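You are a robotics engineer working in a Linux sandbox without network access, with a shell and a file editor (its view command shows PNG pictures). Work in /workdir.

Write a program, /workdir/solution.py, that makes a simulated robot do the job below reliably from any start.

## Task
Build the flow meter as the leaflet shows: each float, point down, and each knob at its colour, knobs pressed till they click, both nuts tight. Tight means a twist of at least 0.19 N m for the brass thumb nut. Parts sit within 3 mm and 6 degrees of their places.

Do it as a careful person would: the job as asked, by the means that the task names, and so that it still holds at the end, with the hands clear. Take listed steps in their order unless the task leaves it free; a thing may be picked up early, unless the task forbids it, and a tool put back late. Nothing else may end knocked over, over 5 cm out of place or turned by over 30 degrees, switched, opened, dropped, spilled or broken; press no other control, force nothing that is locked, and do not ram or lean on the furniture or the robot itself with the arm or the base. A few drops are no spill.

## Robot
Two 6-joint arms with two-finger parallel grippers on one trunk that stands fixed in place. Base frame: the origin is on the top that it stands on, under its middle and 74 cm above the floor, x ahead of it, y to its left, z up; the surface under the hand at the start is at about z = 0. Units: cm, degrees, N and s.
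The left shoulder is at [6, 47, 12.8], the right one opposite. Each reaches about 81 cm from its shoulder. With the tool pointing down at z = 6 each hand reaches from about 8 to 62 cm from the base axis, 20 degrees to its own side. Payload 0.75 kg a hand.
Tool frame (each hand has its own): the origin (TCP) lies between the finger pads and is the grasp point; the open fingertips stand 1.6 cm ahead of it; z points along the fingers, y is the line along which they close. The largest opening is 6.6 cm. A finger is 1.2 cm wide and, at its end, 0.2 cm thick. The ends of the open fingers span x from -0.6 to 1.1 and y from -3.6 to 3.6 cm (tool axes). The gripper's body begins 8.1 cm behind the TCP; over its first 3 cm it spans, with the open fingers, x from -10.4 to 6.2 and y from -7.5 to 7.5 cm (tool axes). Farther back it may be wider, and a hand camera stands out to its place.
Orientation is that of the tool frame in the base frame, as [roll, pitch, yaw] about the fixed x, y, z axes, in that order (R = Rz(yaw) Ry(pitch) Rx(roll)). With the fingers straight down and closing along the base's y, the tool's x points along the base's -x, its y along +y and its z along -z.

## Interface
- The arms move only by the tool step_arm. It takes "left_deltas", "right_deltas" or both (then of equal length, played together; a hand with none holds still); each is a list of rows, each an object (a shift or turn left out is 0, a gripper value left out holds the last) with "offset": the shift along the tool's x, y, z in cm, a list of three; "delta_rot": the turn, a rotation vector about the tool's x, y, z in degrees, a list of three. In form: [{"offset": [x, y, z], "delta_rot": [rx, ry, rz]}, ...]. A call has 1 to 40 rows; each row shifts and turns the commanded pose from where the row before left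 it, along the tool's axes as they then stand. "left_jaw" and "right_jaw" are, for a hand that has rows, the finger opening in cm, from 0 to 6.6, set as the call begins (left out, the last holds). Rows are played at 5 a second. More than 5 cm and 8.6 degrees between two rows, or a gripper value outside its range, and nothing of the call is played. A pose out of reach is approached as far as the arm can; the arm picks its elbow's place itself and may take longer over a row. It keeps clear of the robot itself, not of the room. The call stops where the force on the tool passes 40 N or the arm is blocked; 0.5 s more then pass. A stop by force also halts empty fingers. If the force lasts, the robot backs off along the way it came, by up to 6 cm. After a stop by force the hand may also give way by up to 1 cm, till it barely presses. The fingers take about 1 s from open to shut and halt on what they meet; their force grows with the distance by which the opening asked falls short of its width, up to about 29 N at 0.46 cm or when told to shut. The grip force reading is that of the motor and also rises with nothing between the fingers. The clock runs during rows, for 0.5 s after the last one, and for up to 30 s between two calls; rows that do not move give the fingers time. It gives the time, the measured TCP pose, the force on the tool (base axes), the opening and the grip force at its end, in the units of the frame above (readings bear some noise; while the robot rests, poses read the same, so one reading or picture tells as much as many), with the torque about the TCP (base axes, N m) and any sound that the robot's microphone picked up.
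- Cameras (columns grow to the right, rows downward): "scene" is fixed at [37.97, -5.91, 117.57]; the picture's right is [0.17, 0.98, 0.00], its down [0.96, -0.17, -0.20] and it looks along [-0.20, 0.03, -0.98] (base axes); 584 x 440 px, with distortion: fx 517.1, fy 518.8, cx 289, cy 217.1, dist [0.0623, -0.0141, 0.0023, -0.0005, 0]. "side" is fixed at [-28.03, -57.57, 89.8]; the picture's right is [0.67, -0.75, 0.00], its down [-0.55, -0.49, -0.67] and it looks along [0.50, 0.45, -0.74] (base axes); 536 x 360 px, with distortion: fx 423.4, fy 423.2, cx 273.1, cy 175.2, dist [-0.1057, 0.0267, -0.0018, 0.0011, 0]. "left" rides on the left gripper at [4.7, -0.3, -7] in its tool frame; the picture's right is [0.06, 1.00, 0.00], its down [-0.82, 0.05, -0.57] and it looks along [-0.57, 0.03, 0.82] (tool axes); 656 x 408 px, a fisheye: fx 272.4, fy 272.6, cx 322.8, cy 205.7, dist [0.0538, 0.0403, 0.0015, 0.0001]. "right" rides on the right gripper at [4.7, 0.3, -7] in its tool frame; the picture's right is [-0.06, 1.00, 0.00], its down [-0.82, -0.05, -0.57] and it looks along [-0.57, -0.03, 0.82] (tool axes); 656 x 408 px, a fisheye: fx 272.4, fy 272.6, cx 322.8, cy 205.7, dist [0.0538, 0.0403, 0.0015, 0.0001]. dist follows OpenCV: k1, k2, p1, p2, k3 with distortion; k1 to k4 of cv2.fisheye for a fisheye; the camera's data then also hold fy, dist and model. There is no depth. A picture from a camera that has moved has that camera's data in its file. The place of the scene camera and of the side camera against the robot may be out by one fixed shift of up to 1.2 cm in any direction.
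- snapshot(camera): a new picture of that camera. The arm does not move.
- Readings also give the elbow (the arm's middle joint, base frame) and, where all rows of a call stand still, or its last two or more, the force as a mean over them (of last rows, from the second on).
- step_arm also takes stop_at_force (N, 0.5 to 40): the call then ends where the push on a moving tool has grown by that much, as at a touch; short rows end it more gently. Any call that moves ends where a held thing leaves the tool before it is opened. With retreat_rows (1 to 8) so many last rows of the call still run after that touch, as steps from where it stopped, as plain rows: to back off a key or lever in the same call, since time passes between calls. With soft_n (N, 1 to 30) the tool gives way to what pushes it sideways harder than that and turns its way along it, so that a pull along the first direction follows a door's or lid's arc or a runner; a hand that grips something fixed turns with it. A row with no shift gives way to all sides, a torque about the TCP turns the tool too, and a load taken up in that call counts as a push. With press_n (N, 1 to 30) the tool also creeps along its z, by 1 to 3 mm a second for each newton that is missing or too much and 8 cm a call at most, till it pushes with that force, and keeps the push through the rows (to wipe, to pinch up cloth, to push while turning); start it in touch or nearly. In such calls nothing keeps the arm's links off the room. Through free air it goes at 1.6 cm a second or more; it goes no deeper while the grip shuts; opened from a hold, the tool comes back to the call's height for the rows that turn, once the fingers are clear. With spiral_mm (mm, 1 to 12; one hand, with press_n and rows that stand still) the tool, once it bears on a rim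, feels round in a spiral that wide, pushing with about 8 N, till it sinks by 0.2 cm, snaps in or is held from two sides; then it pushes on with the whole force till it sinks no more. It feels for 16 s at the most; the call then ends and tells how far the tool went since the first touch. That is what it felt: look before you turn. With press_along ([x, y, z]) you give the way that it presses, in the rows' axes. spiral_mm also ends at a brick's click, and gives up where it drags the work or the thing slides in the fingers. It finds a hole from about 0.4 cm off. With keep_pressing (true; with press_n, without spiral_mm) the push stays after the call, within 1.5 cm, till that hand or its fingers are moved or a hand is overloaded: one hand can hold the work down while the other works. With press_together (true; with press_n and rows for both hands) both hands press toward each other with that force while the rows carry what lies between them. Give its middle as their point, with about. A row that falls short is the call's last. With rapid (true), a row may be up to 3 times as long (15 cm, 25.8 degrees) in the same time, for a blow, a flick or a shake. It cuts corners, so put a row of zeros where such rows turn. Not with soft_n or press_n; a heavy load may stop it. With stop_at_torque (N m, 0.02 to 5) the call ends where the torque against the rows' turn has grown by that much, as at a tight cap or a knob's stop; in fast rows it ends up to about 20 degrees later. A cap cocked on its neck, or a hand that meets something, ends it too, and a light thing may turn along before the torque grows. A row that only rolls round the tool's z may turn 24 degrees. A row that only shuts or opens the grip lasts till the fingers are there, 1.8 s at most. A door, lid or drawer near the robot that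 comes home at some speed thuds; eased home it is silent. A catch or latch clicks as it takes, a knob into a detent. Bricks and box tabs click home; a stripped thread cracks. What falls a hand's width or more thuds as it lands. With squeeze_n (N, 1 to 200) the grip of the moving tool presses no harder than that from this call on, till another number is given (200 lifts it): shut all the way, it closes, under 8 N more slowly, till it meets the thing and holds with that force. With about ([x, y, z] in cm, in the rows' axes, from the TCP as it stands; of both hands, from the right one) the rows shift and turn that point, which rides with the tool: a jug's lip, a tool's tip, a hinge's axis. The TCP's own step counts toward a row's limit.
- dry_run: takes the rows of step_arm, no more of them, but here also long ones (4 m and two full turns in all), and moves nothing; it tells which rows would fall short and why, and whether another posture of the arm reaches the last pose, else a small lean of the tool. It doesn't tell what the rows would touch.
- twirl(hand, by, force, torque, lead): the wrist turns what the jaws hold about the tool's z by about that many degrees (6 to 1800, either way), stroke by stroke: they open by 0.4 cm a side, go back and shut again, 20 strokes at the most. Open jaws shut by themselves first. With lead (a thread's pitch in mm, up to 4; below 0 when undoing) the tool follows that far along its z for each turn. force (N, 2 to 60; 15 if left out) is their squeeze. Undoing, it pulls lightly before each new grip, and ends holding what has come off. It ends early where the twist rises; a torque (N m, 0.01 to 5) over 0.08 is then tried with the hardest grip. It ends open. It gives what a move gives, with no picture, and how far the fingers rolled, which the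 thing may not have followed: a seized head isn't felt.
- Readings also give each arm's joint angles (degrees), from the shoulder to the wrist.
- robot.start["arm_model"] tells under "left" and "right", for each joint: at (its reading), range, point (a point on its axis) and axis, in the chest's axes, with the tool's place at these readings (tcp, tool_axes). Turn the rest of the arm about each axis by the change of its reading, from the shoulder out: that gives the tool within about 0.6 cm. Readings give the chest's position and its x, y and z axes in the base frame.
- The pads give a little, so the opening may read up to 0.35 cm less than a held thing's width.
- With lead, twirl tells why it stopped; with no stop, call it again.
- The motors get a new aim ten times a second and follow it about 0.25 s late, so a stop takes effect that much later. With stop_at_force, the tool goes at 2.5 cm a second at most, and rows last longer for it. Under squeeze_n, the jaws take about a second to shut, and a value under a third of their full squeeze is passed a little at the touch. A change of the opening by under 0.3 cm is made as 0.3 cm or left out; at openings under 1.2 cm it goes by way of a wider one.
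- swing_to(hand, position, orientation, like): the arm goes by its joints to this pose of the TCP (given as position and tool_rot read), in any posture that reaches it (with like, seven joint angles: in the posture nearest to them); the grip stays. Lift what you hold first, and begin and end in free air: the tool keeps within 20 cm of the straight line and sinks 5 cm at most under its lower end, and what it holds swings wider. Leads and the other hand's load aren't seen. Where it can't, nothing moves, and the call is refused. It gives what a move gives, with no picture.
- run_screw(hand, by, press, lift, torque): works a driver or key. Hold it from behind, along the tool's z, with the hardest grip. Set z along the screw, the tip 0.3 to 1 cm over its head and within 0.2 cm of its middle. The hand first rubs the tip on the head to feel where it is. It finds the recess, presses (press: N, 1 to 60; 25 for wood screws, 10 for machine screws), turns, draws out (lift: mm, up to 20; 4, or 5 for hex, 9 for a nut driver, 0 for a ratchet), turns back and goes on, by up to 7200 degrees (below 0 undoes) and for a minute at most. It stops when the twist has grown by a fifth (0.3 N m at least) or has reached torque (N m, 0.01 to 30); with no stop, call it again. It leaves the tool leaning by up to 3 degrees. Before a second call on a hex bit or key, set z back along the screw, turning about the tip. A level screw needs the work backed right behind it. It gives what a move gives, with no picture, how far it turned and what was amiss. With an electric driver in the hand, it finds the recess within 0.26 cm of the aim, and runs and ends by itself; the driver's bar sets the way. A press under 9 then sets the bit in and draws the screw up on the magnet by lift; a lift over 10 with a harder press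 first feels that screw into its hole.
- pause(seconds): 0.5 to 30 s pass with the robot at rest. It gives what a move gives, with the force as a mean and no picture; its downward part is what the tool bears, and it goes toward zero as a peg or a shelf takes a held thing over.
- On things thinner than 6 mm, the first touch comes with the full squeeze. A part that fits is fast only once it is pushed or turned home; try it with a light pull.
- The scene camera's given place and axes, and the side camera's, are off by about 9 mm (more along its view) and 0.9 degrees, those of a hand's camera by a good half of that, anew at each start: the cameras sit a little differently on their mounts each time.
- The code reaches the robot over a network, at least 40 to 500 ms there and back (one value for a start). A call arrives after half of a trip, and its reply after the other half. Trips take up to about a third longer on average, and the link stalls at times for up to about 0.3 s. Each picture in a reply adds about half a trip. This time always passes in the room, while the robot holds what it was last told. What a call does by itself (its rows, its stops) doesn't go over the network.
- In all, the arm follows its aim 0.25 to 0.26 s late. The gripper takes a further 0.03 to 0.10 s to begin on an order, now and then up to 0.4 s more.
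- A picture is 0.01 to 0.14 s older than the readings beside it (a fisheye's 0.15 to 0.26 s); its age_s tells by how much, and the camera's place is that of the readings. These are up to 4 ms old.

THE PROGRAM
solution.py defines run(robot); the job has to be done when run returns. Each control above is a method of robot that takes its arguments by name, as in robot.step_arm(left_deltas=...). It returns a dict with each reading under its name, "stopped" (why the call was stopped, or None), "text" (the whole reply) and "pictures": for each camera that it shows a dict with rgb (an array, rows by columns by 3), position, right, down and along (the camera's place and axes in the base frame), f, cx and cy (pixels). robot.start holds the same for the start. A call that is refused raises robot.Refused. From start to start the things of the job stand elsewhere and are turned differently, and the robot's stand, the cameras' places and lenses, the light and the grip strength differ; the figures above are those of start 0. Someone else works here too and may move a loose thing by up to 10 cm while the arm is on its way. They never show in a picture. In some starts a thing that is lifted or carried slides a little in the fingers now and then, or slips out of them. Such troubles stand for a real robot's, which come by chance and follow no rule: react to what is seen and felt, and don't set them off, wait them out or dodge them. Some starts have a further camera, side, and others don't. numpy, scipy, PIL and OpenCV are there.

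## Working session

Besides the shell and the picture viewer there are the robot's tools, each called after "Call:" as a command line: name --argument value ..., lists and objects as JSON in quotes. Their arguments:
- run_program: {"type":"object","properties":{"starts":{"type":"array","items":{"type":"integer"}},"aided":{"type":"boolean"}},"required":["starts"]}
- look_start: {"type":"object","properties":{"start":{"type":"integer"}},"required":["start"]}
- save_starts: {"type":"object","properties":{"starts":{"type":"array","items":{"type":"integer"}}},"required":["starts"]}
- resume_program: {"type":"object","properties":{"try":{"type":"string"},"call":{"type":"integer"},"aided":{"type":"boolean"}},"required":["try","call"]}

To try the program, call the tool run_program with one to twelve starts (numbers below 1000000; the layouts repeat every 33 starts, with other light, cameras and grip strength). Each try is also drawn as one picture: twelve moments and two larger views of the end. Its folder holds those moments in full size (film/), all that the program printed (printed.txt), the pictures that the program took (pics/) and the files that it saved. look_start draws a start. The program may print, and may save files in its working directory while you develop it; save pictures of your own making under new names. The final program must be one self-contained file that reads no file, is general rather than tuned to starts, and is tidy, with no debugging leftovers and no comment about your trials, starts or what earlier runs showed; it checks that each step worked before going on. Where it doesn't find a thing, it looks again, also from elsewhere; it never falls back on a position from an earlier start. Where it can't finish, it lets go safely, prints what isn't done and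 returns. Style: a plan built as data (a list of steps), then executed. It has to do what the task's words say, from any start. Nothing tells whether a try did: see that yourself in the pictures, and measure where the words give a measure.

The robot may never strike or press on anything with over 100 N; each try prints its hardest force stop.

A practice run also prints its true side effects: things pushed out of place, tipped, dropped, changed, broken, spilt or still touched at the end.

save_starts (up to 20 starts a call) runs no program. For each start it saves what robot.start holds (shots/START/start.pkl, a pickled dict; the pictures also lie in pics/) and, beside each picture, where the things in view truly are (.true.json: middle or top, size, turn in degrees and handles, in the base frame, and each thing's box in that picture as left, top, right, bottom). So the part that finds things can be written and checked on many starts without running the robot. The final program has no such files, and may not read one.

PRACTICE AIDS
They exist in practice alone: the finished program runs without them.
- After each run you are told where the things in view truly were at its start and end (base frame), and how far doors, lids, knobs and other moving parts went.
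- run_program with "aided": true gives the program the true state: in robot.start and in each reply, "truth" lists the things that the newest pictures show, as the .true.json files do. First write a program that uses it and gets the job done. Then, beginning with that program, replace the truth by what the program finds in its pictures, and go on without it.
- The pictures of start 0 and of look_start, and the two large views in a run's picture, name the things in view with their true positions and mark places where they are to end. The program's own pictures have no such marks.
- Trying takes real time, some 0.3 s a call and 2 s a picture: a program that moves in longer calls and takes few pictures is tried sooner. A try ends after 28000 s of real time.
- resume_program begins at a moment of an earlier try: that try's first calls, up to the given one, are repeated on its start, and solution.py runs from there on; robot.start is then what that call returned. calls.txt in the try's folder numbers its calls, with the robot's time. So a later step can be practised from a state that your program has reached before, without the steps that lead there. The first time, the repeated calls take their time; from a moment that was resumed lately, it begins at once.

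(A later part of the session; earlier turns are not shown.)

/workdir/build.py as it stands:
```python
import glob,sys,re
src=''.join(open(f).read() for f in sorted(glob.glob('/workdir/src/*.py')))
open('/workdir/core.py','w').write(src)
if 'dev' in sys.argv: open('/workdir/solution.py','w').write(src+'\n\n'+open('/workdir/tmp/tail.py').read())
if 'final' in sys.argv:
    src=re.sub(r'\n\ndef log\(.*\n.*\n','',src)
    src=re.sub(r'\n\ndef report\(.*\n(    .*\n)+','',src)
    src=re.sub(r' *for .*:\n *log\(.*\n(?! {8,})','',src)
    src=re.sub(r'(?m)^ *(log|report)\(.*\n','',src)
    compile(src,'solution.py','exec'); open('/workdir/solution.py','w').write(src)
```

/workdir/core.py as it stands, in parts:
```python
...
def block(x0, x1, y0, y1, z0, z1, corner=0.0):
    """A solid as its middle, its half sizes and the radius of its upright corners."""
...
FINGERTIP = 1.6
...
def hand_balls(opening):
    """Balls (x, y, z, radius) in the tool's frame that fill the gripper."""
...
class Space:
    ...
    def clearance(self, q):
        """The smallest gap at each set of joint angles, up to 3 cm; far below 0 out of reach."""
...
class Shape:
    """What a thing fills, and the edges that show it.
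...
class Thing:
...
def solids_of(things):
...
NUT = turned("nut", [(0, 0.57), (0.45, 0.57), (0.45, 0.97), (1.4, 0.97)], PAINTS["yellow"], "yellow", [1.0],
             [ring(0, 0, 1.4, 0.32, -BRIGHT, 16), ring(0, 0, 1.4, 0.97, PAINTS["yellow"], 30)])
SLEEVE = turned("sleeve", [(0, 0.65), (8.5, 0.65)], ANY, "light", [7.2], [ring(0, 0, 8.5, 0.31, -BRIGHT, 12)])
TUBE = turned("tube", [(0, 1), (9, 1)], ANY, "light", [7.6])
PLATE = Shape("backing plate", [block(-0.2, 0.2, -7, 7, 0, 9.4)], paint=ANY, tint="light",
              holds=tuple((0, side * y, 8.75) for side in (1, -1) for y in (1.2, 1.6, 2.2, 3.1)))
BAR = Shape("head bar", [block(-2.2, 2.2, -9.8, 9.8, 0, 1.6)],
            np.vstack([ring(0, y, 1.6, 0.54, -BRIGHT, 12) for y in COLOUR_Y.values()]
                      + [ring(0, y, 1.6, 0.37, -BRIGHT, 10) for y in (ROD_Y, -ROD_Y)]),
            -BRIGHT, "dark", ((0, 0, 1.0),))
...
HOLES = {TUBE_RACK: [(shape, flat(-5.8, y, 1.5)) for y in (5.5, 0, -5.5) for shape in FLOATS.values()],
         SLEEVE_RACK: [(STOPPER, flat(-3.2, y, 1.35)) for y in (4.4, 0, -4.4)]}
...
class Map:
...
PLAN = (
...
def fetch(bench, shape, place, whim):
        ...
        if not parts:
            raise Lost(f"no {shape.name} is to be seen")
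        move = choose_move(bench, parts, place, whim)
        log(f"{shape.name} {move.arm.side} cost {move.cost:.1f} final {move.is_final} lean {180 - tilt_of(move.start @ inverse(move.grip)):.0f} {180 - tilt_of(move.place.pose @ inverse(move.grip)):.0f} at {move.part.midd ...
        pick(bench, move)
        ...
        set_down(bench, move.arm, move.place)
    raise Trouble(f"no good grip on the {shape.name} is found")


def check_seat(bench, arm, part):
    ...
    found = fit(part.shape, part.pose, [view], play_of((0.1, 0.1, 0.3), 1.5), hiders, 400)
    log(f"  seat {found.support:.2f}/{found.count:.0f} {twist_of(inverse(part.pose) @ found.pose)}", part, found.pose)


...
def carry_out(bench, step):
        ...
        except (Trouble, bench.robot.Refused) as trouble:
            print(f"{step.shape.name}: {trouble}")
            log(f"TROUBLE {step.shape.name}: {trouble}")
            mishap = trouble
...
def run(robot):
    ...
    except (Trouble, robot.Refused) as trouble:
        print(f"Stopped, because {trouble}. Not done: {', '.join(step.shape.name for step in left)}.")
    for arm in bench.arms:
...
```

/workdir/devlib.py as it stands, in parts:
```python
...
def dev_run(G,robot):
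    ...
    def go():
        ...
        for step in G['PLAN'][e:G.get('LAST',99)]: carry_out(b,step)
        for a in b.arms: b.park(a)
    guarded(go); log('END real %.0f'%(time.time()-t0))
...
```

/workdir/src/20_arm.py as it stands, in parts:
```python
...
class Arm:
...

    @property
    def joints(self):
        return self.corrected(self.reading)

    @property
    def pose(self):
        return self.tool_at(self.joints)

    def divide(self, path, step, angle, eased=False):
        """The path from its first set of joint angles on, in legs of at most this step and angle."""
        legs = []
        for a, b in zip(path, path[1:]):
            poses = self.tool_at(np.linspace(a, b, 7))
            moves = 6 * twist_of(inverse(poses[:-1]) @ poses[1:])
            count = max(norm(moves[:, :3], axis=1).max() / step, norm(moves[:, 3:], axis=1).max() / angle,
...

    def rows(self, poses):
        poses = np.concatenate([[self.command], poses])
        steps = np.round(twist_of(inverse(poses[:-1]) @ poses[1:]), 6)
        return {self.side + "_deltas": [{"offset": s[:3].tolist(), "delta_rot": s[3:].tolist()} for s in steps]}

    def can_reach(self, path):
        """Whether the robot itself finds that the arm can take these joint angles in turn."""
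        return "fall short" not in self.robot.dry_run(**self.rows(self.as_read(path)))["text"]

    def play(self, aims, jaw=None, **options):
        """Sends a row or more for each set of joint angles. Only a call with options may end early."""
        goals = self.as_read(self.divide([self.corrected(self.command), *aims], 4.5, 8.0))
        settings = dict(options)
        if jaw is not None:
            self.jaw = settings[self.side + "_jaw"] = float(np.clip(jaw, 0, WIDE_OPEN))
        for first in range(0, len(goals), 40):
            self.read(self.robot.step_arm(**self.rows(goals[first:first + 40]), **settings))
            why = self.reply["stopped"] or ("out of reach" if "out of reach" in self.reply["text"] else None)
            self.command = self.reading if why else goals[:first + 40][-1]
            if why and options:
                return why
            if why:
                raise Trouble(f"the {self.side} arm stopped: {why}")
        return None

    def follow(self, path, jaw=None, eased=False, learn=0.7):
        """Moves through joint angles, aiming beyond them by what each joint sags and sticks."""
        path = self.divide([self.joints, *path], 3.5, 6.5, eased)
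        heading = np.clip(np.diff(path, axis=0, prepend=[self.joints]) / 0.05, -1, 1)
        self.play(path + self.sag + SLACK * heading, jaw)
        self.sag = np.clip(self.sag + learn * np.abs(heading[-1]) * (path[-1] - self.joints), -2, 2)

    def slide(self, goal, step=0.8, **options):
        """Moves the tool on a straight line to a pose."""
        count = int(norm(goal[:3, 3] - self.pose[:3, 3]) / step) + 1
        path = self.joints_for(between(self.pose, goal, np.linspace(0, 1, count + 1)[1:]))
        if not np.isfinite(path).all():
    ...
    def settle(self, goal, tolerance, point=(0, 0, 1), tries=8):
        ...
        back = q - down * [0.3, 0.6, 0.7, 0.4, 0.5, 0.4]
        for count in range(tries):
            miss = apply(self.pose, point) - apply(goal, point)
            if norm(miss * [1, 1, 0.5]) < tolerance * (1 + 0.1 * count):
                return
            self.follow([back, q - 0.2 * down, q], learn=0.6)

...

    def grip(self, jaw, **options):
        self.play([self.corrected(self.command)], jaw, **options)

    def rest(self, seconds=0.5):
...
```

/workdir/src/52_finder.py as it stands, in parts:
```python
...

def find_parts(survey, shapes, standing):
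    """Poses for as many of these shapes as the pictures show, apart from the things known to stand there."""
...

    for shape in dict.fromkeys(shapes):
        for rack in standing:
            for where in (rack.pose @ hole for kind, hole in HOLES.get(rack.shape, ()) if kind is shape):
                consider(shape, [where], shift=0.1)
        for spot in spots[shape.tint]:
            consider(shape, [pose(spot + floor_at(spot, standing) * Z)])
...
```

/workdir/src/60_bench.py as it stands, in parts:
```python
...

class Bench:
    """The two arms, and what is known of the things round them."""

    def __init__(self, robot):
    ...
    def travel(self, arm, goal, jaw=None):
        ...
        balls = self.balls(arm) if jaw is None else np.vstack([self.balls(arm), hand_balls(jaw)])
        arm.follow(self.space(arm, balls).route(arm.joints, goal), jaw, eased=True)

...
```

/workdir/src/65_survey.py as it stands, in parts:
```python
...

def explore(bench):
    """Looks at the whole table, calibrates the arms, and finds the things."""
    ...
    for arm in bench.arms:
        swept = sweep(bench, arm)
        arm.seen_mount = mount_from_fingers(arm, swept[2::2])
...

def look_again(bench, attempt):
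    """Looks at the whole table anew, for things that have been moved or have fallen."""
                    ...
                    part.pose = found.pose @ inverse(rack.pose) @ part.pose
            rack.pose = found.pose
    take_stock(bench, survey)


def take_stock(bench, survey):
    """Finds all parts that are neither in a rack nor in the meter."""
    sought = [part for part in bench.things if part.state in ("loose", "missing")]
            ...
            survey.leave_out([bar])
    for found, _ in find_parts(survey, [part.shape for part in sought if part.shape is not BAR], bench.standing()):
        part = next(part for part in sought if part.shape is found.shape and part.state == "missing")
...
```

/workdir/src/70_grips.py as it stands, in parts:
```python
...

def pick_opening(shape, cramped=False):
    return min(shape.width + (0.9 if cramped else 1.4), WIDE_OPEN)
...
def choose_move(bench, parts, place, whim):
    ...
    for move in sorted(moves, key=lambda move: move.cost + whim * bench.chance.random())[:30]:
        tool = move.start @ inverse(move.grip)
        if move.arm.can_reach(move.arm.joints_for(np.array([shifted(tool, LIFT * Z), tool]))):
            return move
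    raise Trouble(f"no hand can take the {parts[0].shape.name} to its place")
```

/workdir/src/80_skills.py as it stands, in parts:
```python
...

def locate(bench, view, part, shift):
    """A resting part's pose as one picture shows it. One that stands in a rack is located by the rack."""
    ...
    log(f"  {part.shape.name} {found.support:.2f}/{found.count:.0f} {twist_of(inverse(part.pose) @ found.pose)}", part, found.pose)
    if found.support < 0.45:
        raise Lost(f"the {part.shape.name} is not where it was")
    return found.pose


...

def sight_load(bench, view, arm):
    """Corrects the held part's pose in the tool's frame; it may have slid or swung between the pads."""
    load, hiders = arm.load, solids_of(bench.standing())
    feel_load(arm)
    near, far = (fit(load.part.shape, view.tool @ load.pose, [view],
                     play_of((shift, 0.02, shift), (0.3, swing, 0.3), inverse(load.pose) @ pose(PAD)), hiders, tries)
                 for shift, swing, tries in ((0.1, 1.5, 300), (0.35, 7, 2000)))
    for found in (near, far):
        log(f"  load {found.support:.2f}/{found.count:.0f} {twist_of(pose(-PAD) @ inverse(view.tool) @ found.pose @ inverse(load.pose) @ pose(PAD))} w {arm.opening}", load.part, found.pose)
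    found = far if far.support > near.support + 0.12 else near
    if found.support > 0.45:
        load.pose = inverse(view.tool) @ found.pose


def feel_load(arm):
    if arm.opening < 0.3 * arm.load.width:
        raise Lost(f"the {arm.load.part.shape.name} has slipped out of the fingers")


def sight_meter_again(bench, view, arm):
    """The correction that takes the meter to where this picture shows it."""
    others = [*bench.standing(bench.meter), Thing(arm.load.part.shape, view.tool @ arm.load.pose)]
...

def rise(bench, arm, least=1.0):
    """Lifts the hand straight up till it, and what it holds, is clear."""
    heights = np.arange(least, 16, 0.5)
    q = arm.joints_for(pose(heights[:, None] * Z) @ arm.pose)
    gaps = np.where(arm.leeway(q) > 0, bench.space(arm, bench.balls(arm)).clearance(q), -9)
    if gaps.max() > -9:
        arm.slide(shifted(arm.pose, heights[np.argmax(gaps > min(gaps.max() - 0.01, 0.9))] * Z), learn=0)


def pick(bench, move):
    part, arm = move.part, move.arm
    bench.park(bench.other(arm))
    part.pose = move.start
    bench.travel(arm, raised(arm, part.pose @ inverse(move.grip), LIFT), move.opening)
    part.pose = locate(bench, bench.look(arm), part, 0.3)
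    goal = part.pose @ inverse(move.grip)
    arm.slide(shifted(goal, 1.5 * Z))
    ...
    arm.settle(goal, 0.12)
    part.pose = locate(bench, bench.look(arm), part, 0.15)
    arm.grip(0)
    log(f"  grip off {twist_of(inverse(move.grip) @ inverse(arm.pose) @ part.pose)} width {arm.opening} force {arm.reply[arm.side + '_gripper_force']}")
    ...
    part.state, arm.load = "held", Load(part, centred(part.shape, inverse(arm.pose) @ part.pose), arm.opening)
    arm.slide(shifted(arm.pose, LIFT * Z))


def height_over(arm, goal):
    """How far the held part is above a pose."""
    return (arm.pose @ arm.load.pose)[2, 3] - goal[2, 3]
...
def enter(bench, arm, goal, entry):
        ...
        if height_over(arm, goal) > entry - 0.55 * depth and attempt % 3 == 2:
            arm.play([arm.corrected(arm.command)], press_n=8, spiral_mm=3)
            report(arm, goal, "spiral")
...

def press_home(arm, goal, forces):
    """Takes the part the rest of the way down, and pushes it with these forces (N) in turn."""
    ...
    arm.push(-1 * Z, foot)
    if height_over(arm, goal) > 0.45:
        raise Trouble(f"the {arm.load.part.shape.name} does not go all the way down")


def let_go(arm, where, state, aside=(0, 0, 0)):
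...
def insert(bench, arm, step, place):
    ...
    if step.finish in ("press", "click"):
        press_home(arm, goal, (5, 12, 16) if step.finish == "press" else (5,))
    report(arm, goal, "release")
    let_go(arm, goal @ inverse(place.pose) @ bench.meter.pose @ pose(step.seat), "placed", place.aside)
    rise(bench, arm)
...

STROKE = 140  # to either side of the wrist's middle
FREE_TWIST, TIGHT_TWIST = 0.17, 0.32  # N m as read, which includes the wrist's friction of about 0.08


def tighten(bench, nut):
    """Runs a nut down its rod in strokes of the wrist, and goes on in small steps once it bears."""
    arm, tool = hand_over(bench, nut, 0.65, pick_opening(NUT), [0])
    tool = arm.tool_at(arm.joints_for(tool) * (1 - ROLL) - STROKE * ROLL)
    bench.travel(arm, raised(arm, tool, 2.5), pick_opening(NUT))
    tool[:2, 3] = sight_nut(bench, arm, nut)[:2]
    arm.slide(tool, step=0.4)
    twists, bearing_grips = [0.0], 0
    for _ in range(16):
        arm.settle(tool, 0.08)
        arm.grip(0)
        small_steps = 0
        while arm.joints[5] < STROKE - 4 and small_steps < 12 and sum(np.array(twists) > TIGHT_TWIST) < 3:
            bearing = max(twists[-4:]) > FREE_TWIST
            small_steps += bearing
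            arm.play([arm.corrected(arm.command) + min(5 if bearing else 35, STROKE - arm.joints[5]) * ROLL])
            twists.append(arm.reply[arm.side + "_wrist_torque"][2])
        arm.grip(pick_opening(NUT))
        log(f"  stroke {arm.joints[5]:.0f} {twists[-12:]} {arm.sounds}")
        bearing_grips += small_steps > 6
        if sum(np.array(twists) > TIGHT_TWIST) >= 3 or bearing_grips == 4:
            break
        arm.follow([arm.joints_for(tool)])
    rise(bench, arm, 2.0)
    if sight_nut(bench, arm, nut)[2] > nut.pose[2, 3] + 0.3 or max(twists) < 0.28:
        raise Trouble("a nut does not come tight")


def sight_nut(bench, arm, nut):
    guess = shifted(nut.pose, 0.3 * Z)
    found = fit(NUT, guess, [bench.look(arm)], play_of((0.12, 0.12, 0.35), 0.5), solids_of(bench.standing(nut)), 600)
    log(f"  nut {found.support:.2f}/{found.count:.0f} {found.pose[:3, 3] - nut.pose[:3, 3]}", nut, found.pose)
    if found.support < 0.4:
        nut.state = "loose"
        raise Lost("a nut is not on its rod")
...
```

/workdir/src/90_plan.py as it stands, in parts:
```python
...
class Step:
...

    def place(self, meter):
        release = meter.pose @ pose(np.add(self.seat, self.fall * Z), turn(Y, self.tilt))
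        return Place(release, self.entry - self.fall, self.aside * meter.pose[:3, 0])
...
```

```bash
cd /workdir && cp -r src tmp/src_ctx5 && cat > tmp/e1.py <<'E'
import sys; sys.path.insert(0,'/workdir/tmp')
from ed import *
cut('20_arm.py','    def rows(self, poses):','    def follow(self','''    def rows(self, poses):
        """Rows that lead through these poses, to two decimals as the robot takes them, and the pose at their end."""
        rows, here = [], self.command
        for goal in poses:
            step = np.round(twist_of(inverse(here) @ goal), 2)
            rows.append({"offset": step[:3].tolist(), "delta_rot": step[3:].tolist()})
            here = here @ twist(step)
        return {self.side + "_deltas": rows}, here

    def can_reach(self, path):
        """Whether the robot itself finds that the arm can take these joint angles in turn."""
        return "fall short" not in self.robot.dry_run(**self.rows(self.as_read(path))[0])["text"]

    def send(self, goals, jaw=None, **options):
        """Plays a row for each pose, given as the robot reads it. Only a call with options may end early."""
        settings = dict(options)
        if jaw is not None:
            self.jaw = settings[self.side + "_jaw"] = float(np.clip(jaw, 0, WIDE_OPEN))
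        for first in range(0, len(goals), 40):
            rows, end = self.rows(goals[first:first + 40])
            self.read(self.robot.step_arm(**rows, **settings))
            why = self.reply["stopped"] or ("out of reach" if "out of reach" in self.reply["text"] else None)
            self.command = self.reading if why else end
            if why and not options:
                raise Trouble(f"the {self.side} arm stopped: {why}")

    def play(self, aims, jaw=None, **options):
        """Aims at each set of joint angles in turn."""
        self.send(self.as_read(self.divide([self.corrected(self.command), *aims], 4.5, 8.0)), jaw, **options)

    def roll(self, by):
        """Turns the wrist alone; gives the twist (N m) that is read against a clockwise turn."""
        self.send(self.command @ pose(R=turn(Z, np.linspace(0, by, int(abs(by) / 20) + 2)[1:])))
        return self.reply[self.side + "_wrist_torque"][2]

''')
sub('20_arm.py','''        for count in range(tries):
            miss = apply(self.pose, point) - apply(goal, point)
            if norm(miss * [1, 1, 0.5]) < tolerance * (1 + 0.1 * count):
                return
''','''        sag, heights = self.sag, []
        for count in range(tries):
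            miss = apply(self.pose, point) - apply(goal, point)
            heights.append(miss[2])
            if norm(miss * [1, 1, 0.5]) < tolerance * (1 + 0.1 * count):
                return
            if count > 2 and min(heights[-3:]) > 0.28:
                self.sag = sag
                raise Trouble(f"something is in the {self.side} hand's way")
''','''    def grip(self, jaw, **options):
        self.play([self.corrected(self.command)], jaw, **options)
''','''    def grip(self, jaw):
        self.send([self.command], jaw)
''')
sub('60_bench.py','''

class Bench:''','''
# What may stand anywhere on the mat without having been seen there.
CLUTTER = Thing(Shape("clutter", [block(-10, 62, -64, 64, 0, 3)]), pose())


class Bench:''','arm.follow(self.space(arm, balls).route','arm.follow(self.space(arm, balls, added=[CLUTTER]).route')
sub('70_grips.py','''        tool = move.start @ inverse(move.grip)
        if move.arm.can_reach''','''        tool = move.start @ inverse(move.grip)
        bench.park(bench.other(move.arm))
        if move.arm.can_reach''')
sub('80_skills.py','''def locate(bench, view, part, shift):''','''def locate(bench, view, part, shift, least):''',
'''    if found.support < 0.45:
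        raise Lost(f"the {part.shape.name} is not where it was")
    return found.pose
''','''    if found.support < least:
        raise Lost(f"the {part.shape.name} is not where it was")
    return found.pose if found.support > 0.4 else part.pose
''','part, 0.3)\n','part, 0.3, 0.45)\n','part, 0.15)\n','part, 0.15, 0.2)\n','''    bench.park(bench.other(arm))
    part.pose = move.start
''','''    part.pose = move.start
''','''    arm.slide(shifted(arm.pose, LIFT * Z))
''','''    arm.slide(shifted(arm.pose, LIFT * Z))
    sight_load(bench, bench.look(arm), arm)
    if (arm.pose @ arm.load.pose)[2, 3] < part.pose[2, 3] + LIFT - 0.5:
        rise(bench, arm, 0.5)
''')
cut('80_skills.py','def sight_load','def feel_load','''def sight_load(bench, view, arm):
    """Corrects the held part's pose in the tool's frame; it may have slid or swung between the pads."""
    load, hiders = arm.load, solids_of(bench.standing())
    feel_load(arm)

    def slid(by, shift, swing, tries):
        grip = shifted(load.pose, by)
        spread = play_of((shift, 0.02, shift), (0.3, swing, 0.3), inverse(grip) @ pose(PAD))
        return fit(load.part.shape, view.tool @ grip, [view], spread, hiders, tries)

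    down = unit(-view.tool[2, :3] * [1, 0, 1])
    near = slid(0 * Z, 0.1, 1.5, 300)
    far = max((slid(by, 0.25, 6, 900) for by in (0 * Z, 0.5 * down, 1.0 * down, 1.5 * down, 0.7 * Z)), key=lambda f: f.score)
    for found in (near, far):
        log(f"  load {found.support:.2f}/{found.count:.0f} {twist_of(pose(-PAD) @ inverse(view.tool) @ found.pose @ inverse(load.pose) @ pose(PAD))} w {arm.opening}", load.part, found.pose)
    found = far if far.score > near.score + 0.08 else near
    if found.support > 0.45:
        load.pose = inverse(view.tool) @ found.pose


''')
cut('80_skills.py','def rise','def pick','''def rise(bench, arm, least=1.0):
    """Lifts the hand straight up till it is clear, with what it holds or with the fingers shut."""
    heights = np.arange(least, 16, 0.5)
    q = arm.joints_for(pose(heights[:, None] * Z) @ arm.pose)
    balls = np.vstack([bench.balls(arm), hand_balls(arm.opening if arm.load else 0)])
    gaps = np.where(arm.leeway(q) > 2, bench.space(arm, balls, added=[CLUTTER]).clearance(q), -9)
    if gaps.max() > -9:
        enough = min(gaps.max() - 0.01, 2.0 if arm.load else 1.0)
        arm.slide(shifted(arm.pose, heights[np.argmax(gaps > enough)] * Z), learn=0)


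''')
sub('80_skills.py','arm.play([arm.corrected(arm.command)], press_n=8, spiral_mm=3)','arm.send([arm.command], press_n=8, spiral_mm=3)',
'def press_home(arm, goal, forces):','def press_home(bench, arm, goal, forces):','press_home(arm, goal, (5','press_home(bench, arm, goal, (5',
'''    if height_over(arm, goal) > 0.45:
        raise''','''    if height_over(arm, goal) > 0.45:
        sight_load(bench, bench.look(arm), arm)
    if height_over(arm, goal) > 0.45:
        raise''')
cut('80_skills.py','STROKE = 140','def sight_nut','''STROKE = 140  # to either side of the wrist's middle
PITCH = 0.1
BEARING_TWIST, TIGHT_TWIST, AIMED_TWIST = 0.08, 0.19, 0.24  # N m


def tighten(bench, nut):
    """Runs a nut down its rod in strokes of the wrist, and goes on in small steps once it bears."""
    arm, tool = hand_over(bench, nut, 0.75, pick_opening(NUT), [0])
    tool = arm.tool_at(arm.joints_for(tool) * (1 - ROLL) - STROKE * ROLL)
    bench.travel(arm, raised(arm, tool, 2.5), pick_opening(NUT))
    seen = sight_nut(bench, arm, nut)
    tool[:2, 3] = seen[:2]
    arm.slide(tool, step=0.4)
    free_turn = 360 * (seen[2] - nut.pose[2, 3] - 0.13) / PITCH
    frictions, twists, bearing_grips = [0.09] * 3, [0.0] * 3, 0
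    for _ in range(16):
        arm.settle(tool, 0.08)
        arm.grip(0)
        small_steps = 0
        if free_turn > 2 * STROKE:
            frictions.append(arm.roll(2 * STROKE))
            free_turn -= 2 * STROKE
        while arm.joints[5] < STROKE - 5 and small_steps < 10 and sorted(twists)[-3] < AIMED_TWIST:
            bearing = max(twists[-4:]) > BEARING_TWIST
            small_steps += bearing
            twists.append(arm.roll(min(5 if bearing else 35, STROKE - arm.joints[5])) - np.median(frictions))
        arm.grip(pick_opening(NUT))
        log(f"  stroke {arm.joints[5]:.0f} {frictions[3:]} {np.round(twists[-14:], 2)} {apply(inverse(nut.pose) @ arm.pose, FINGERTIP * Z)}")
        bearing_grips += small_steps > 6
        if sorted(twists)[-3] >= AIMED_TWIST or bearing_grips == 5:
            break
        arm.roll(-STROKE - arm.joints[5])
    rise(bench, arm, 2.0)
    if sight_nut(bench, arm, nut)[2] > nut.pose[2, 3] + 0.2 or sorted(twists)[-3] < TIGHT_TWIST:
        raise Trouble("a nut does not come tight")


''')
E
python3 tmp/e1.py && python3 build.py && cat > tmp/s2.py <<'E'
# offline: sight_load on the slide pictures and on normal ones
from dv import *
import glob
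core.log=lambda t,*a: print(t)
run='021_start1'
bench,k,n=load_state([f for f in glob.glob('runs/%s/state_*.pkl'%run) if '460' in f][0])
st,A,V=views_of('runs/'+run); arm=bench.arms[1]
for v in V:
    if v.call in (257,260):
        v.arm=arm; v.known=(None,None)
        part=[t for t in bench.things if t.shape is SLEEVE and t.state=='racked'] or [part]; part=part[0]; part.state='held'
        tool=v.tool; R=tool[:3,:3].T
        g=pose(PAD+np.array([0,0,0.0]),R)@pose((0,0,-7.2)); g=centred(SLEEVE,g)
        arm.load=Load(part,g,1.13); arm.opening=1.11; t=time.time(); sight_load(bench,v,arm); print(v.call,apply(arm.load.pose,SLEEVE.middle),time.time()-t)
E
python3 tmp/s2.py
```

```text
  load 0.45/30 [-0.05  0.01 -0.   -0.05  0.    0.01] w 1.11
  load 0.61/39 [ 0.18  0.01  1.29  0.03  0.43 -0.01] w 1.11
257 [1.01 0.01 5.15] 0.35727477073669434
  load 0.41/28 [ 0.02  0.01  0.05 -0.11 -0.72  0.03] w 1.11
  load 0.64/41 [ 0.17  0.01  1.31  0.01  0.07 -0.  ] w 1.11
260 [1.02 0.01 5.17] 0.3225255012512207
```

```bash
cd /workdir && cat > tmp/s3.py <<'E'
from dv import *
import glob,re
for run in ('021_start5','021_start8'):
    st,A,V=views_of('runs/'+run)
    S=sorted((load_state(f) for f in glob.glob('runs/%s/state_*.pkl'%run)),key=lambda s:s[1])
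    seats=[int(l.split()[0]) for l in open(f'runs/{run}/log.txt') if '  seat ' in l]
    for bench,k,n in S:
        step=PLAN[k]; seat=bench.meter.pose@pose(step.seat); arms={a.side:a for a in bench.arms}
        prev=[v for v in V if v.call in seats and v.call<=n][-1:] if k else []
        cal=[v for v in V if v.call<100 and norm(v.arm.tool_at(v.read_joints)[:2,3]-seat[:2,3])<14][:8]
        out=[]
        for v in prev+cal:
            v.arm=arms[v.arm.side]; v.known=(None,None)
            hiders=solids_of([t for t in bench.standing() if t.shape is not TUBE])
            f=fit(step.shape,seat,[v],play_of((0.1,0.1,0.3),1.5),hiders,400); out.append(f'{f.support:.2f}/{f.count:.0f}')
        print(step.shape.name,*out)
E
python3 tmp/s3.py; grep -h "  seat " runs/021_start[58]/log.txt | awk '{printf "%s ",$4}'
```

```text
red knob 0.12/5 0.13/6 0.14/6 0.13/6 0.14/6 0.13/6 0.14/6 0.13/6
yellow knob 0.13/6 0.07/2 0.04/2 0.11/5 0.05/2 0.07/2 0.00/0 0.16/7 0.12/5
blue knob 0.05/1 0.18/8 0.19/8 0.16/4 0.16/4 0.18/8 0.19/8 0.16/7 0.20/9
sleeve 0.00/0 0.11/6 0.23/10 0.17/8 0.10/4 0.14/4 0.13/3 0.43/12 0.32/18
sleeve 0.38/6 0.00/0 0.15/6 0.30/20 0.28/16 0.09/3 0.09/4 0.25/16 0.11/6
tube 0.00/0 0.44/23 0.51/28 0.39/20 0.24/13 0.35/19 0.47/25 0.38/20 0.43/21
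tube 0.48/11 0.34/17 0.75/45 0.45/24 0.15/8 0.37/21 0.50/28 0.38/20 0.40/21
tube 0.39/10 0.34/18 0.34/18 0.26/13 0.39/21 0.48/26 0.98/31 0.92/29 0.97/31
red float 0.00/0 0.00/0 0.00/0 0.00/0 0.19/5 0.00/0 0.00/0 0.00/0 0.00/0
yellow float 0.37/4 0.21/5 0.00/0 0.00/0 0.23/5 0.18/5 0.00/0 0.00/0 0.00/0
blue float 0.50/3 0.00/0 0.00/0 0.30/6 0.26/6 0.00/0 0.00/0 0.00/0 0.00/0
stopper 0.46/7 0.15/9 0.10/5 0.07/4 0.09/6 0.18/11 0.11/6 0.23/10 0.09/3
stopper 0.30/11 0.14/10 0.13/6 0.04/2 0.00/0 0.17/12 0.12/6 0.28/15 0.10/5
stopper 0.16/8 0.22/10 0.04/3 0.00/0 0.31/22 0.11/6 0.14/6 0.14/6 0.15/6
backing plate 0.21/7 0.12/4 0.65/20 0.09/4 0.08/3 0.24/15 0.14/5 0.60/38 0.87/38
head bar 0.14/9 0.17/21 0.12/11 0.07/8 0.22/29 0.13/17 0.06/6 0.31/32 0.21/19
nut 0.00/0 0.02/2 0.08/5 0.05/4 0.05/4 0.13/11 0.07/3 0.00/0 0.11/7
nut 0.00/0 0.00/0 0.09/5 0.05/4 0.14/13 0.00/0 0.10/8 0.01/1 0.08/7
red knob 0.08/2 0.00/0 0.11/5 0.15/7 0.14/6 0.14/6 0.11/5 0.12/5
yellow knob 0.27/7 0.07/2 0.12/5 0.13/6 0.05/1 0.06/2 0.13/6 0.13/6 0.15/7
blue knob 0.04/1 0.16/7 0.18/8 0.11/3 0.10/3 0.20/9 0.16/7 0.07/3 0.17/8
sleeve 0.00/0 0.12/6 0.05/1 0.12/7 0.11/6 0.05/2 0.16/7 0.04/2 0.17/6
sleeve 0.00/0 0.18/12 0.37/18 0.00/0 0.29/21 0.14/7 0.04/1 0.07/2 0.28/14
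tube 0.00/0 0.65/11 0.31/5 0.55/31 0.43/23 0.24/12 0.25/13 0.45/24 0.41/23
tube 0.39/15 0.45/24 0.28/15 0.28/15 0.36/19 0.48/26 0.39/21 0.49/27 0.37/20
tube 0.30/11 0.39/17 0.39/21 0.45/23 0.33/18 0.30/12 0.76/47 0.24/10 0.48/25
red float 0.00/0 0.32/5 0.15/3 0.00/0 0.00/0 0.21/5 0.00/0 0.00/0 0.00/0
yellow float 0.00/0 0.00/0 0.00/0 0.27/6 0.23/5 0.00/0 0.01/0 0.05/1 0.00/0
blue float 0.26/3 0.00/0 0.00/0 0.31/7 0.23/5 0.00/0 0.00/0 0.32/5 0.00/0
stopper 0.00/0 0.20/2 0.00/0 0.09/4 0.09/5 0.09/6 0.11/6 0.11/6 0.15/9
stopper 0.22/8 0.10/5 0.11/6 0.13/9 0.13/9 0.12/6 0.26/12 0.30/16 0.04/2
stopper 0.35/15 0.05/1 0.09/6 0.25/18 0.11/8 0.01/0 0.24/8 0.22/11 0.16/8
backing plate 0.37/11 0.47/15 0.12/6 0.11/3 0.28/14 0.14/5 0.84/24 0.83/29 0.15/6
head bar 0.11/8 0.11/9 0.11/15 0.11/14 0.10/12 0.08/6 0.14/11 0.06/5 0.08/7
nut 0.00/0 0.29/20 0.00/0 0.07/6 0.08/6 0.08/7 0.05/4 0.00/0 0.11/5
nut 0.00/0 0.05/4 0.11/8 0.00/0 0.21/18 0.04/3 0.00/0 0.05/3 0.12/10
0.84/37 0.82/36 0.86/38 0.82/56 0.85/55 0.67/36 0.71/38 0.75/41 0.48/10 0.65/12 0.64/12 0.82/47 0.74/49 0.83/47 0.72/32 0.73/73 0.84/71 0.77/66 0.76/34 0.77/34 0.82/36 0.65/44 0.78/51 0.64/36 0.72/39 0.64/34 0.71/14 0.54/10 0.49/9 0.76/44 0.50/28 0.47/27 0.85/53 0.69/70 0.80/73 0.84/71 
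```

```bash
cd /workdir && cat > src/95_run.py <<'E'


# ---------------------------------------------------------------- carrying out the plan

ATTEMPTS = 9


def fetch(bench, shape, place, whim):
    """Takes a part into a hand that can bring it to its place; gives that arm."""
    for _ in range(4):
        parts = [part for part in bench.things if part.shape is shape and part.state in ("loose", "racked")]
        if not parts:
            raise Lost(f"no {shape.name} is to be seen")
        in_the_way = [part for part in parts if norm((part.pose - place.pose)[:2, 3]) < 1.5]
        move = choose_move(bench, in_the_way or parts, place, whim)
        log(f"{shape.name} {move.arm.side} cost {move.cost:.1f} final {move.is_final} lean {180 - tilt_of(move.start @ inverse(move.grip)):.0f} {180 - tilt_of(move.place.pose @ inverse(move.grip)):.0f} at {move.part.middle} opening {move.opening:.1f}")
        pick(bench, move)
        if move.is_final:
            return move.arm
        set_down(bench, move.arm, move.place)
    raise Trouble(f"no good grip on the {shape.name} is found")


def looks_at(bench, arm, place):
    """Pictures of a place, one at a time: from where the hand is, then from elsewhere."""
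    yield bench.look(arm)
    for q in postures_round(bench, arm, place, 3):
        bench.travel(arm, q)
        yield bench.look(arm)


def check_seat(bench, arm, part, proud):
    """Makes sure that a part sits in its seat, or no more than proud above it."""
    hiders = solids_of([thing for thing in bench.standing(part) if thing.shape is not TUBE])
    best = UNSEEN
    for view in looks_at(bench, arm, part.middle):
        found = fit(part.shape, part.pose, [view], play_of((0.1, 0.1, 0.3), 1.5), hiders, 400)
        log(f"  seat {found.support:.2f}/{found.count:.0f} {twist_of(inverse(part.pose) @ found.pose)}", part, found.pose)
        off = apply(found.pose, part.shape.middle) - part.middle
        if found.support > 0.42 and found.count > 6:
            if norm(off[:2]) < 0.35 and off[2] < 0.35 + proud and tilt_of(found.pose) < 5:
                return
            best = max(best, found, key=lambda f: f.score)
    if best.count:
        part.pose, part.state = best.pose, "loose"
        raise Trouble(f"the {part.shape.name} does not sit in its place")
    part.state = "missing"
    raise Lost(f"the {part.shape.name} is not to be seen in its place")


def clear_hands(bench):
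    """Lifts both hands clear after a mishap; tells whether one has lost what it held."""
    dropped = False
    for arm in bench.arms:
        arm.rest()
        if arm.load and has_slipped(arm):
            arm.load.part.state, arm.load, dropped = "missing", None, True
        if not arm.load and 0.12 < arm.opening and arm.jaw == 0:
            arm.grip(arm.opening + 1)
        rise(bench, arm, 0.5)
    return dropped


def put_aside(bench, arm):
    """Sets what the hand holds down on the mat."""
    part = arm.load.part
    for stop in stops_for(bench, part, False) + stops_for(bench, part, True):
        if np.isfinite(put_costs(bench, arm, part, stop, arm.load.pose[None])).any():
            return set_down(bench, arm, suited(bench, arm, stop))
    raise Trouble(f"there is no room to put the {part.shape.name} down")


def recover(bench, step, mishap, attempt):
    """Gets ready for another attempt at a step; gives its part if that has found its seat by itself."""
    if clear_hands(bench) or isinstance(mishap, Lost):
        look_again(bench, attempt, [(step.shape, step.seat_in(bench.meter))])
        for part in bench.things:
            if part.shape is step.shape and part.state == "loose" and step.is_seated(part, bench.meter):
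                part.pose, part.state = step.seat_in(bench.meter), "placed"
                return part
    for arm in bench.arms:
        if arm.load and step.shape is not PLATE:
            costs = put_costs(bench, arm, arm.load.part, step.place(bench.meter), arm.load.pose[None])
            if attempt % 3 == 0 or costs.min() > 4 * EASY:
                put_aside(bench, arm)
    return None


def carry_out(bench, step):
    place, part, mishap = step.place(bench.meter), None, None
    for attempt in range(ATTEMPTS):
        try:
            if mishap:
                part = recover(bench, step, mishap, attempt) or part
            if part is None or part.state != "placed":
                arm = next((arm for arm in bench.arms if arm.load), None) or fetch(bench, step.shape, place, 2 * attempt)
                part = arm.load.part
                insert(bench, arm, step, suited(bench, arm, place))
                check_seat(bench, arm, part, step.proud)
            if step.finish == "click":
                click(bench, part)
            if step.finish == "tighten":
                tighten(bench, part)
            return
        except (Trouble, bench.robot.Refused) as trouble:
            print(f"{step.shape.name}: {trouble}")
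            log(f"TROUBLE {step.shape.name}: {trouble}")
            mishap = trouble
    raise Trouble(mishap)


def get_to_know(bench):
    for attempt in range(3):
        try:
            return explore(bench, attempt)
        except (Trouble, bench.robot.Refused) as trouble:
            print(f"survey: {trouble}")
    raise Trouble("the table could not be surveyed")


def withdraw(bench):
    """Leaves both hands empty and out of the way."""
    for arm in bench.arms:
        try:
            if arm.load:
                clear_hands(bench)
            if arm.load:
                put_aside(bench, arm)
            rise(bench, arm, 0.5)
            bench.park(arm)
        except (Trouble, bench.robot.Refused) as trouble:
            print(f"withdrawing: {trouble}")


def run(robot):
    bench, left = Bench(robot), list(PLAN)
    try:
        get_to_know(bench)
        while left:
            carry_out(bench, left[0])
            left.pop(0)
    except Trouble as trouble:
        print(f"Stopped, because {trouble}. Not done: {', '.join(step.shape.name for step in left)}.")
    withdraw(bench)
E
cat > tmp/e2.py <<'E'
import sys; sys.path.insert(0,'/workdir/tmp')
from ed import *
sub('90_plan.py','''    def place(self, meter):
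''','''    @property
    def proud(self):
        """How far above its seat the part may stand till it is pressed or screwed home."""
        return 0.6 if self.finish in ("click", "tighten") else 0.0

    def seat_in(self, meter):
        return meter.pose @ pose(self.seat)

    def is_seated(self, part, meter):
        off = part.middle - apply(self.seat_in(meter), self.shape.middle)
        return norm(off[:2]) < 0.35 and off[2] < 0.35 + self.proud and tilt_of(part.pose) < 5

    def place(self, meter):
''')
sub('95_run.py','''def check_seat(bench, arm, part, proud):
    """Makes sure that a part sits in its seat, or no more than proud above it."""''','''def check_seat(bench, arm, step, part):''','''        off = apply(found.pose, part.shape.middle) - part.middle
''','','''norm(off[:2]) < 0.35 and off[2] < 0.35 + proud and tilt_of(found.pose) < 5:''','''step.is_seated(Thing(part.shape, found.pose), bench.meter):''','check_seat(bench, arm, part, step.proud)','check_seat(bench, arm, step, part)')
sub('80_skills.py','''def feel_load(arm):
    if arm.opening < 0.3 * arm.load.width:
''','''def has_slipped(arm):
    return arm.opening < 0.3 * arm.load.width


def feel_load(arm):
    if has_slipped(arm):
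''','''    if (arm.pose @ arm.load.pose)[2, 3] < part.pose[2, 3] + LIFT - 0.5:
        rise(bench, arm, 0.5)
''','''    if bench.space(arm, bench.balls(arm)).clearance(arm.joints[None])[0] < 0.3:
        rise(bench, arm)
''','bench.meter.pose @ pose(step.seat), "placed"','step.seat_in(bench.meter), "placed"')
sub('65_survey.py','def explore(bench):','def explore(bench, attempt):','swept = sweep(bench, arm)','swept = sweep(bench, arm, unlike=attempt > 0)',
'def look_again(bench, attempt):','def look_again(bench, attempt, seats):','''            rack.pose = found.pose
    take_stock(bench, survey)''','''            rack.pose = found.pose
    take_stock(bench, survey, seats)''','def take_stock(bench, survey):\n    """Finds all parts that are neither in a rack nor in the meter."""','def take_stock(bench, survey, seats=()):\n    """Finds the parts that are not known to be in a rack or in the meter; seats pairs shapes with poses to try."""',
'if part.shape is not BAR], bench.standing()):','if part.shape is not BAR], bench.standing(), seats):')
sub('52_finder.py','def find_parts(survey, shapes, standing):','def find_parts(survey, shapes, standing, seats):','''    for shape in dict.fromkeys(shapes):
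        for rack in standing:
            for where in (rack.pose @ hole for kind, hole in HOLES.get(rack.shape, ()) if kind is shape):
                consider(shape, [where], shift=0.1)
''','''    holes = [(shape, rack.pose @ hole) for rack in standing for shape, hole in HOLES.get(rack.shape, ())]
    for shape in dict.fromkeys(shapes):
        for where in (where for kind, where in [*holes, *seats] if kind is shape):
            consider(shape, [where], shift=0.1)
''')
E
python3 tmp/e2.py && python3 build.py dev && cat tmp/fake.py && python3 -c "import core"; sed -i 's/        for a in b.arms: b.park(a)/        G["withdraw"](b)/' devlib.py; nproc; free -m
```

```text
from dv import *
class Fake:
    class Refused(Exception): pass
    def __init__(s,k=0):
        s.start=pickle.load(open(f'/workdir/shots/{k}/start.pkl','rb')); s.r={k:v for k,v in s.start.items() if k!='pictures'}; s.r.update(stopped=None,text=''); s.n=0
        s.P={h:pose(s.r[h+'_position'],Rotation.from_euler('xyz',s.r[h+'_tool_rot'],degrees=True).as_matrix()) for h in('left','right')}
    def step_arm(s,**k):
        s.n+=1
        for h in s.P:
            rows=k.get(h+'_deltas',[]); assert len(rows)<=40
            for r in rows:
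                assert norm(r['offset'])<5 and norm(r['delta_rot'])<8.6; s.P[h]=s.P[h]@twist(np.r_[r['offset'],r['delta_rot']])
            s.r[h+'_position']=s.P[h][:3,3].tolist(); s.r[h+'_tool_rot']=Rotation.from_matrix(s.P[h][:3,:3]).as_euler('xyz',degrees=True).tolist()
            if h+'_jaw' in k: s.r[h+'_grip_width']=k[h+'_jaw']
        return dict(s.r)
    def snapshot(s,camera): return {'pictures':{camera:s.start['pictures'][camera]}}
    def dry_run(s,**k): return {'text':'every row is in reach'}
    def pause(s,**k): return dict(s.r)
2
               total        used        free      shared  buff/cache   available
Mem:            3984         365        3233          13         612        3619
Swap:              0           0           0
```

```bash
cd /workdir && ls && wc -l src/*.py
```

```text
__pycache__
build.py
core.py
devlib.py
lib0.py
lib1.py
pics
runs
shots
solution.py
src
start0
tmp
  112 src/10_geometry.py
  195 src/20_arm.py
   91 src/25_view.py
  152 src/30_space.py
  152 src/35_shapes.py
   60 src/40_models.py
  130 src/45_fit.py
  145 src/50_search.py
   67 src/52_finder.py
   70 src/55_calibration.py
   73 src/60_bench.py
  129 src/65_survey.py
  134 src/70_grips.py
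  302 src/80_skills.py
   51 src/90_plan.py
  142 src/95_run.py
 2005 total
```

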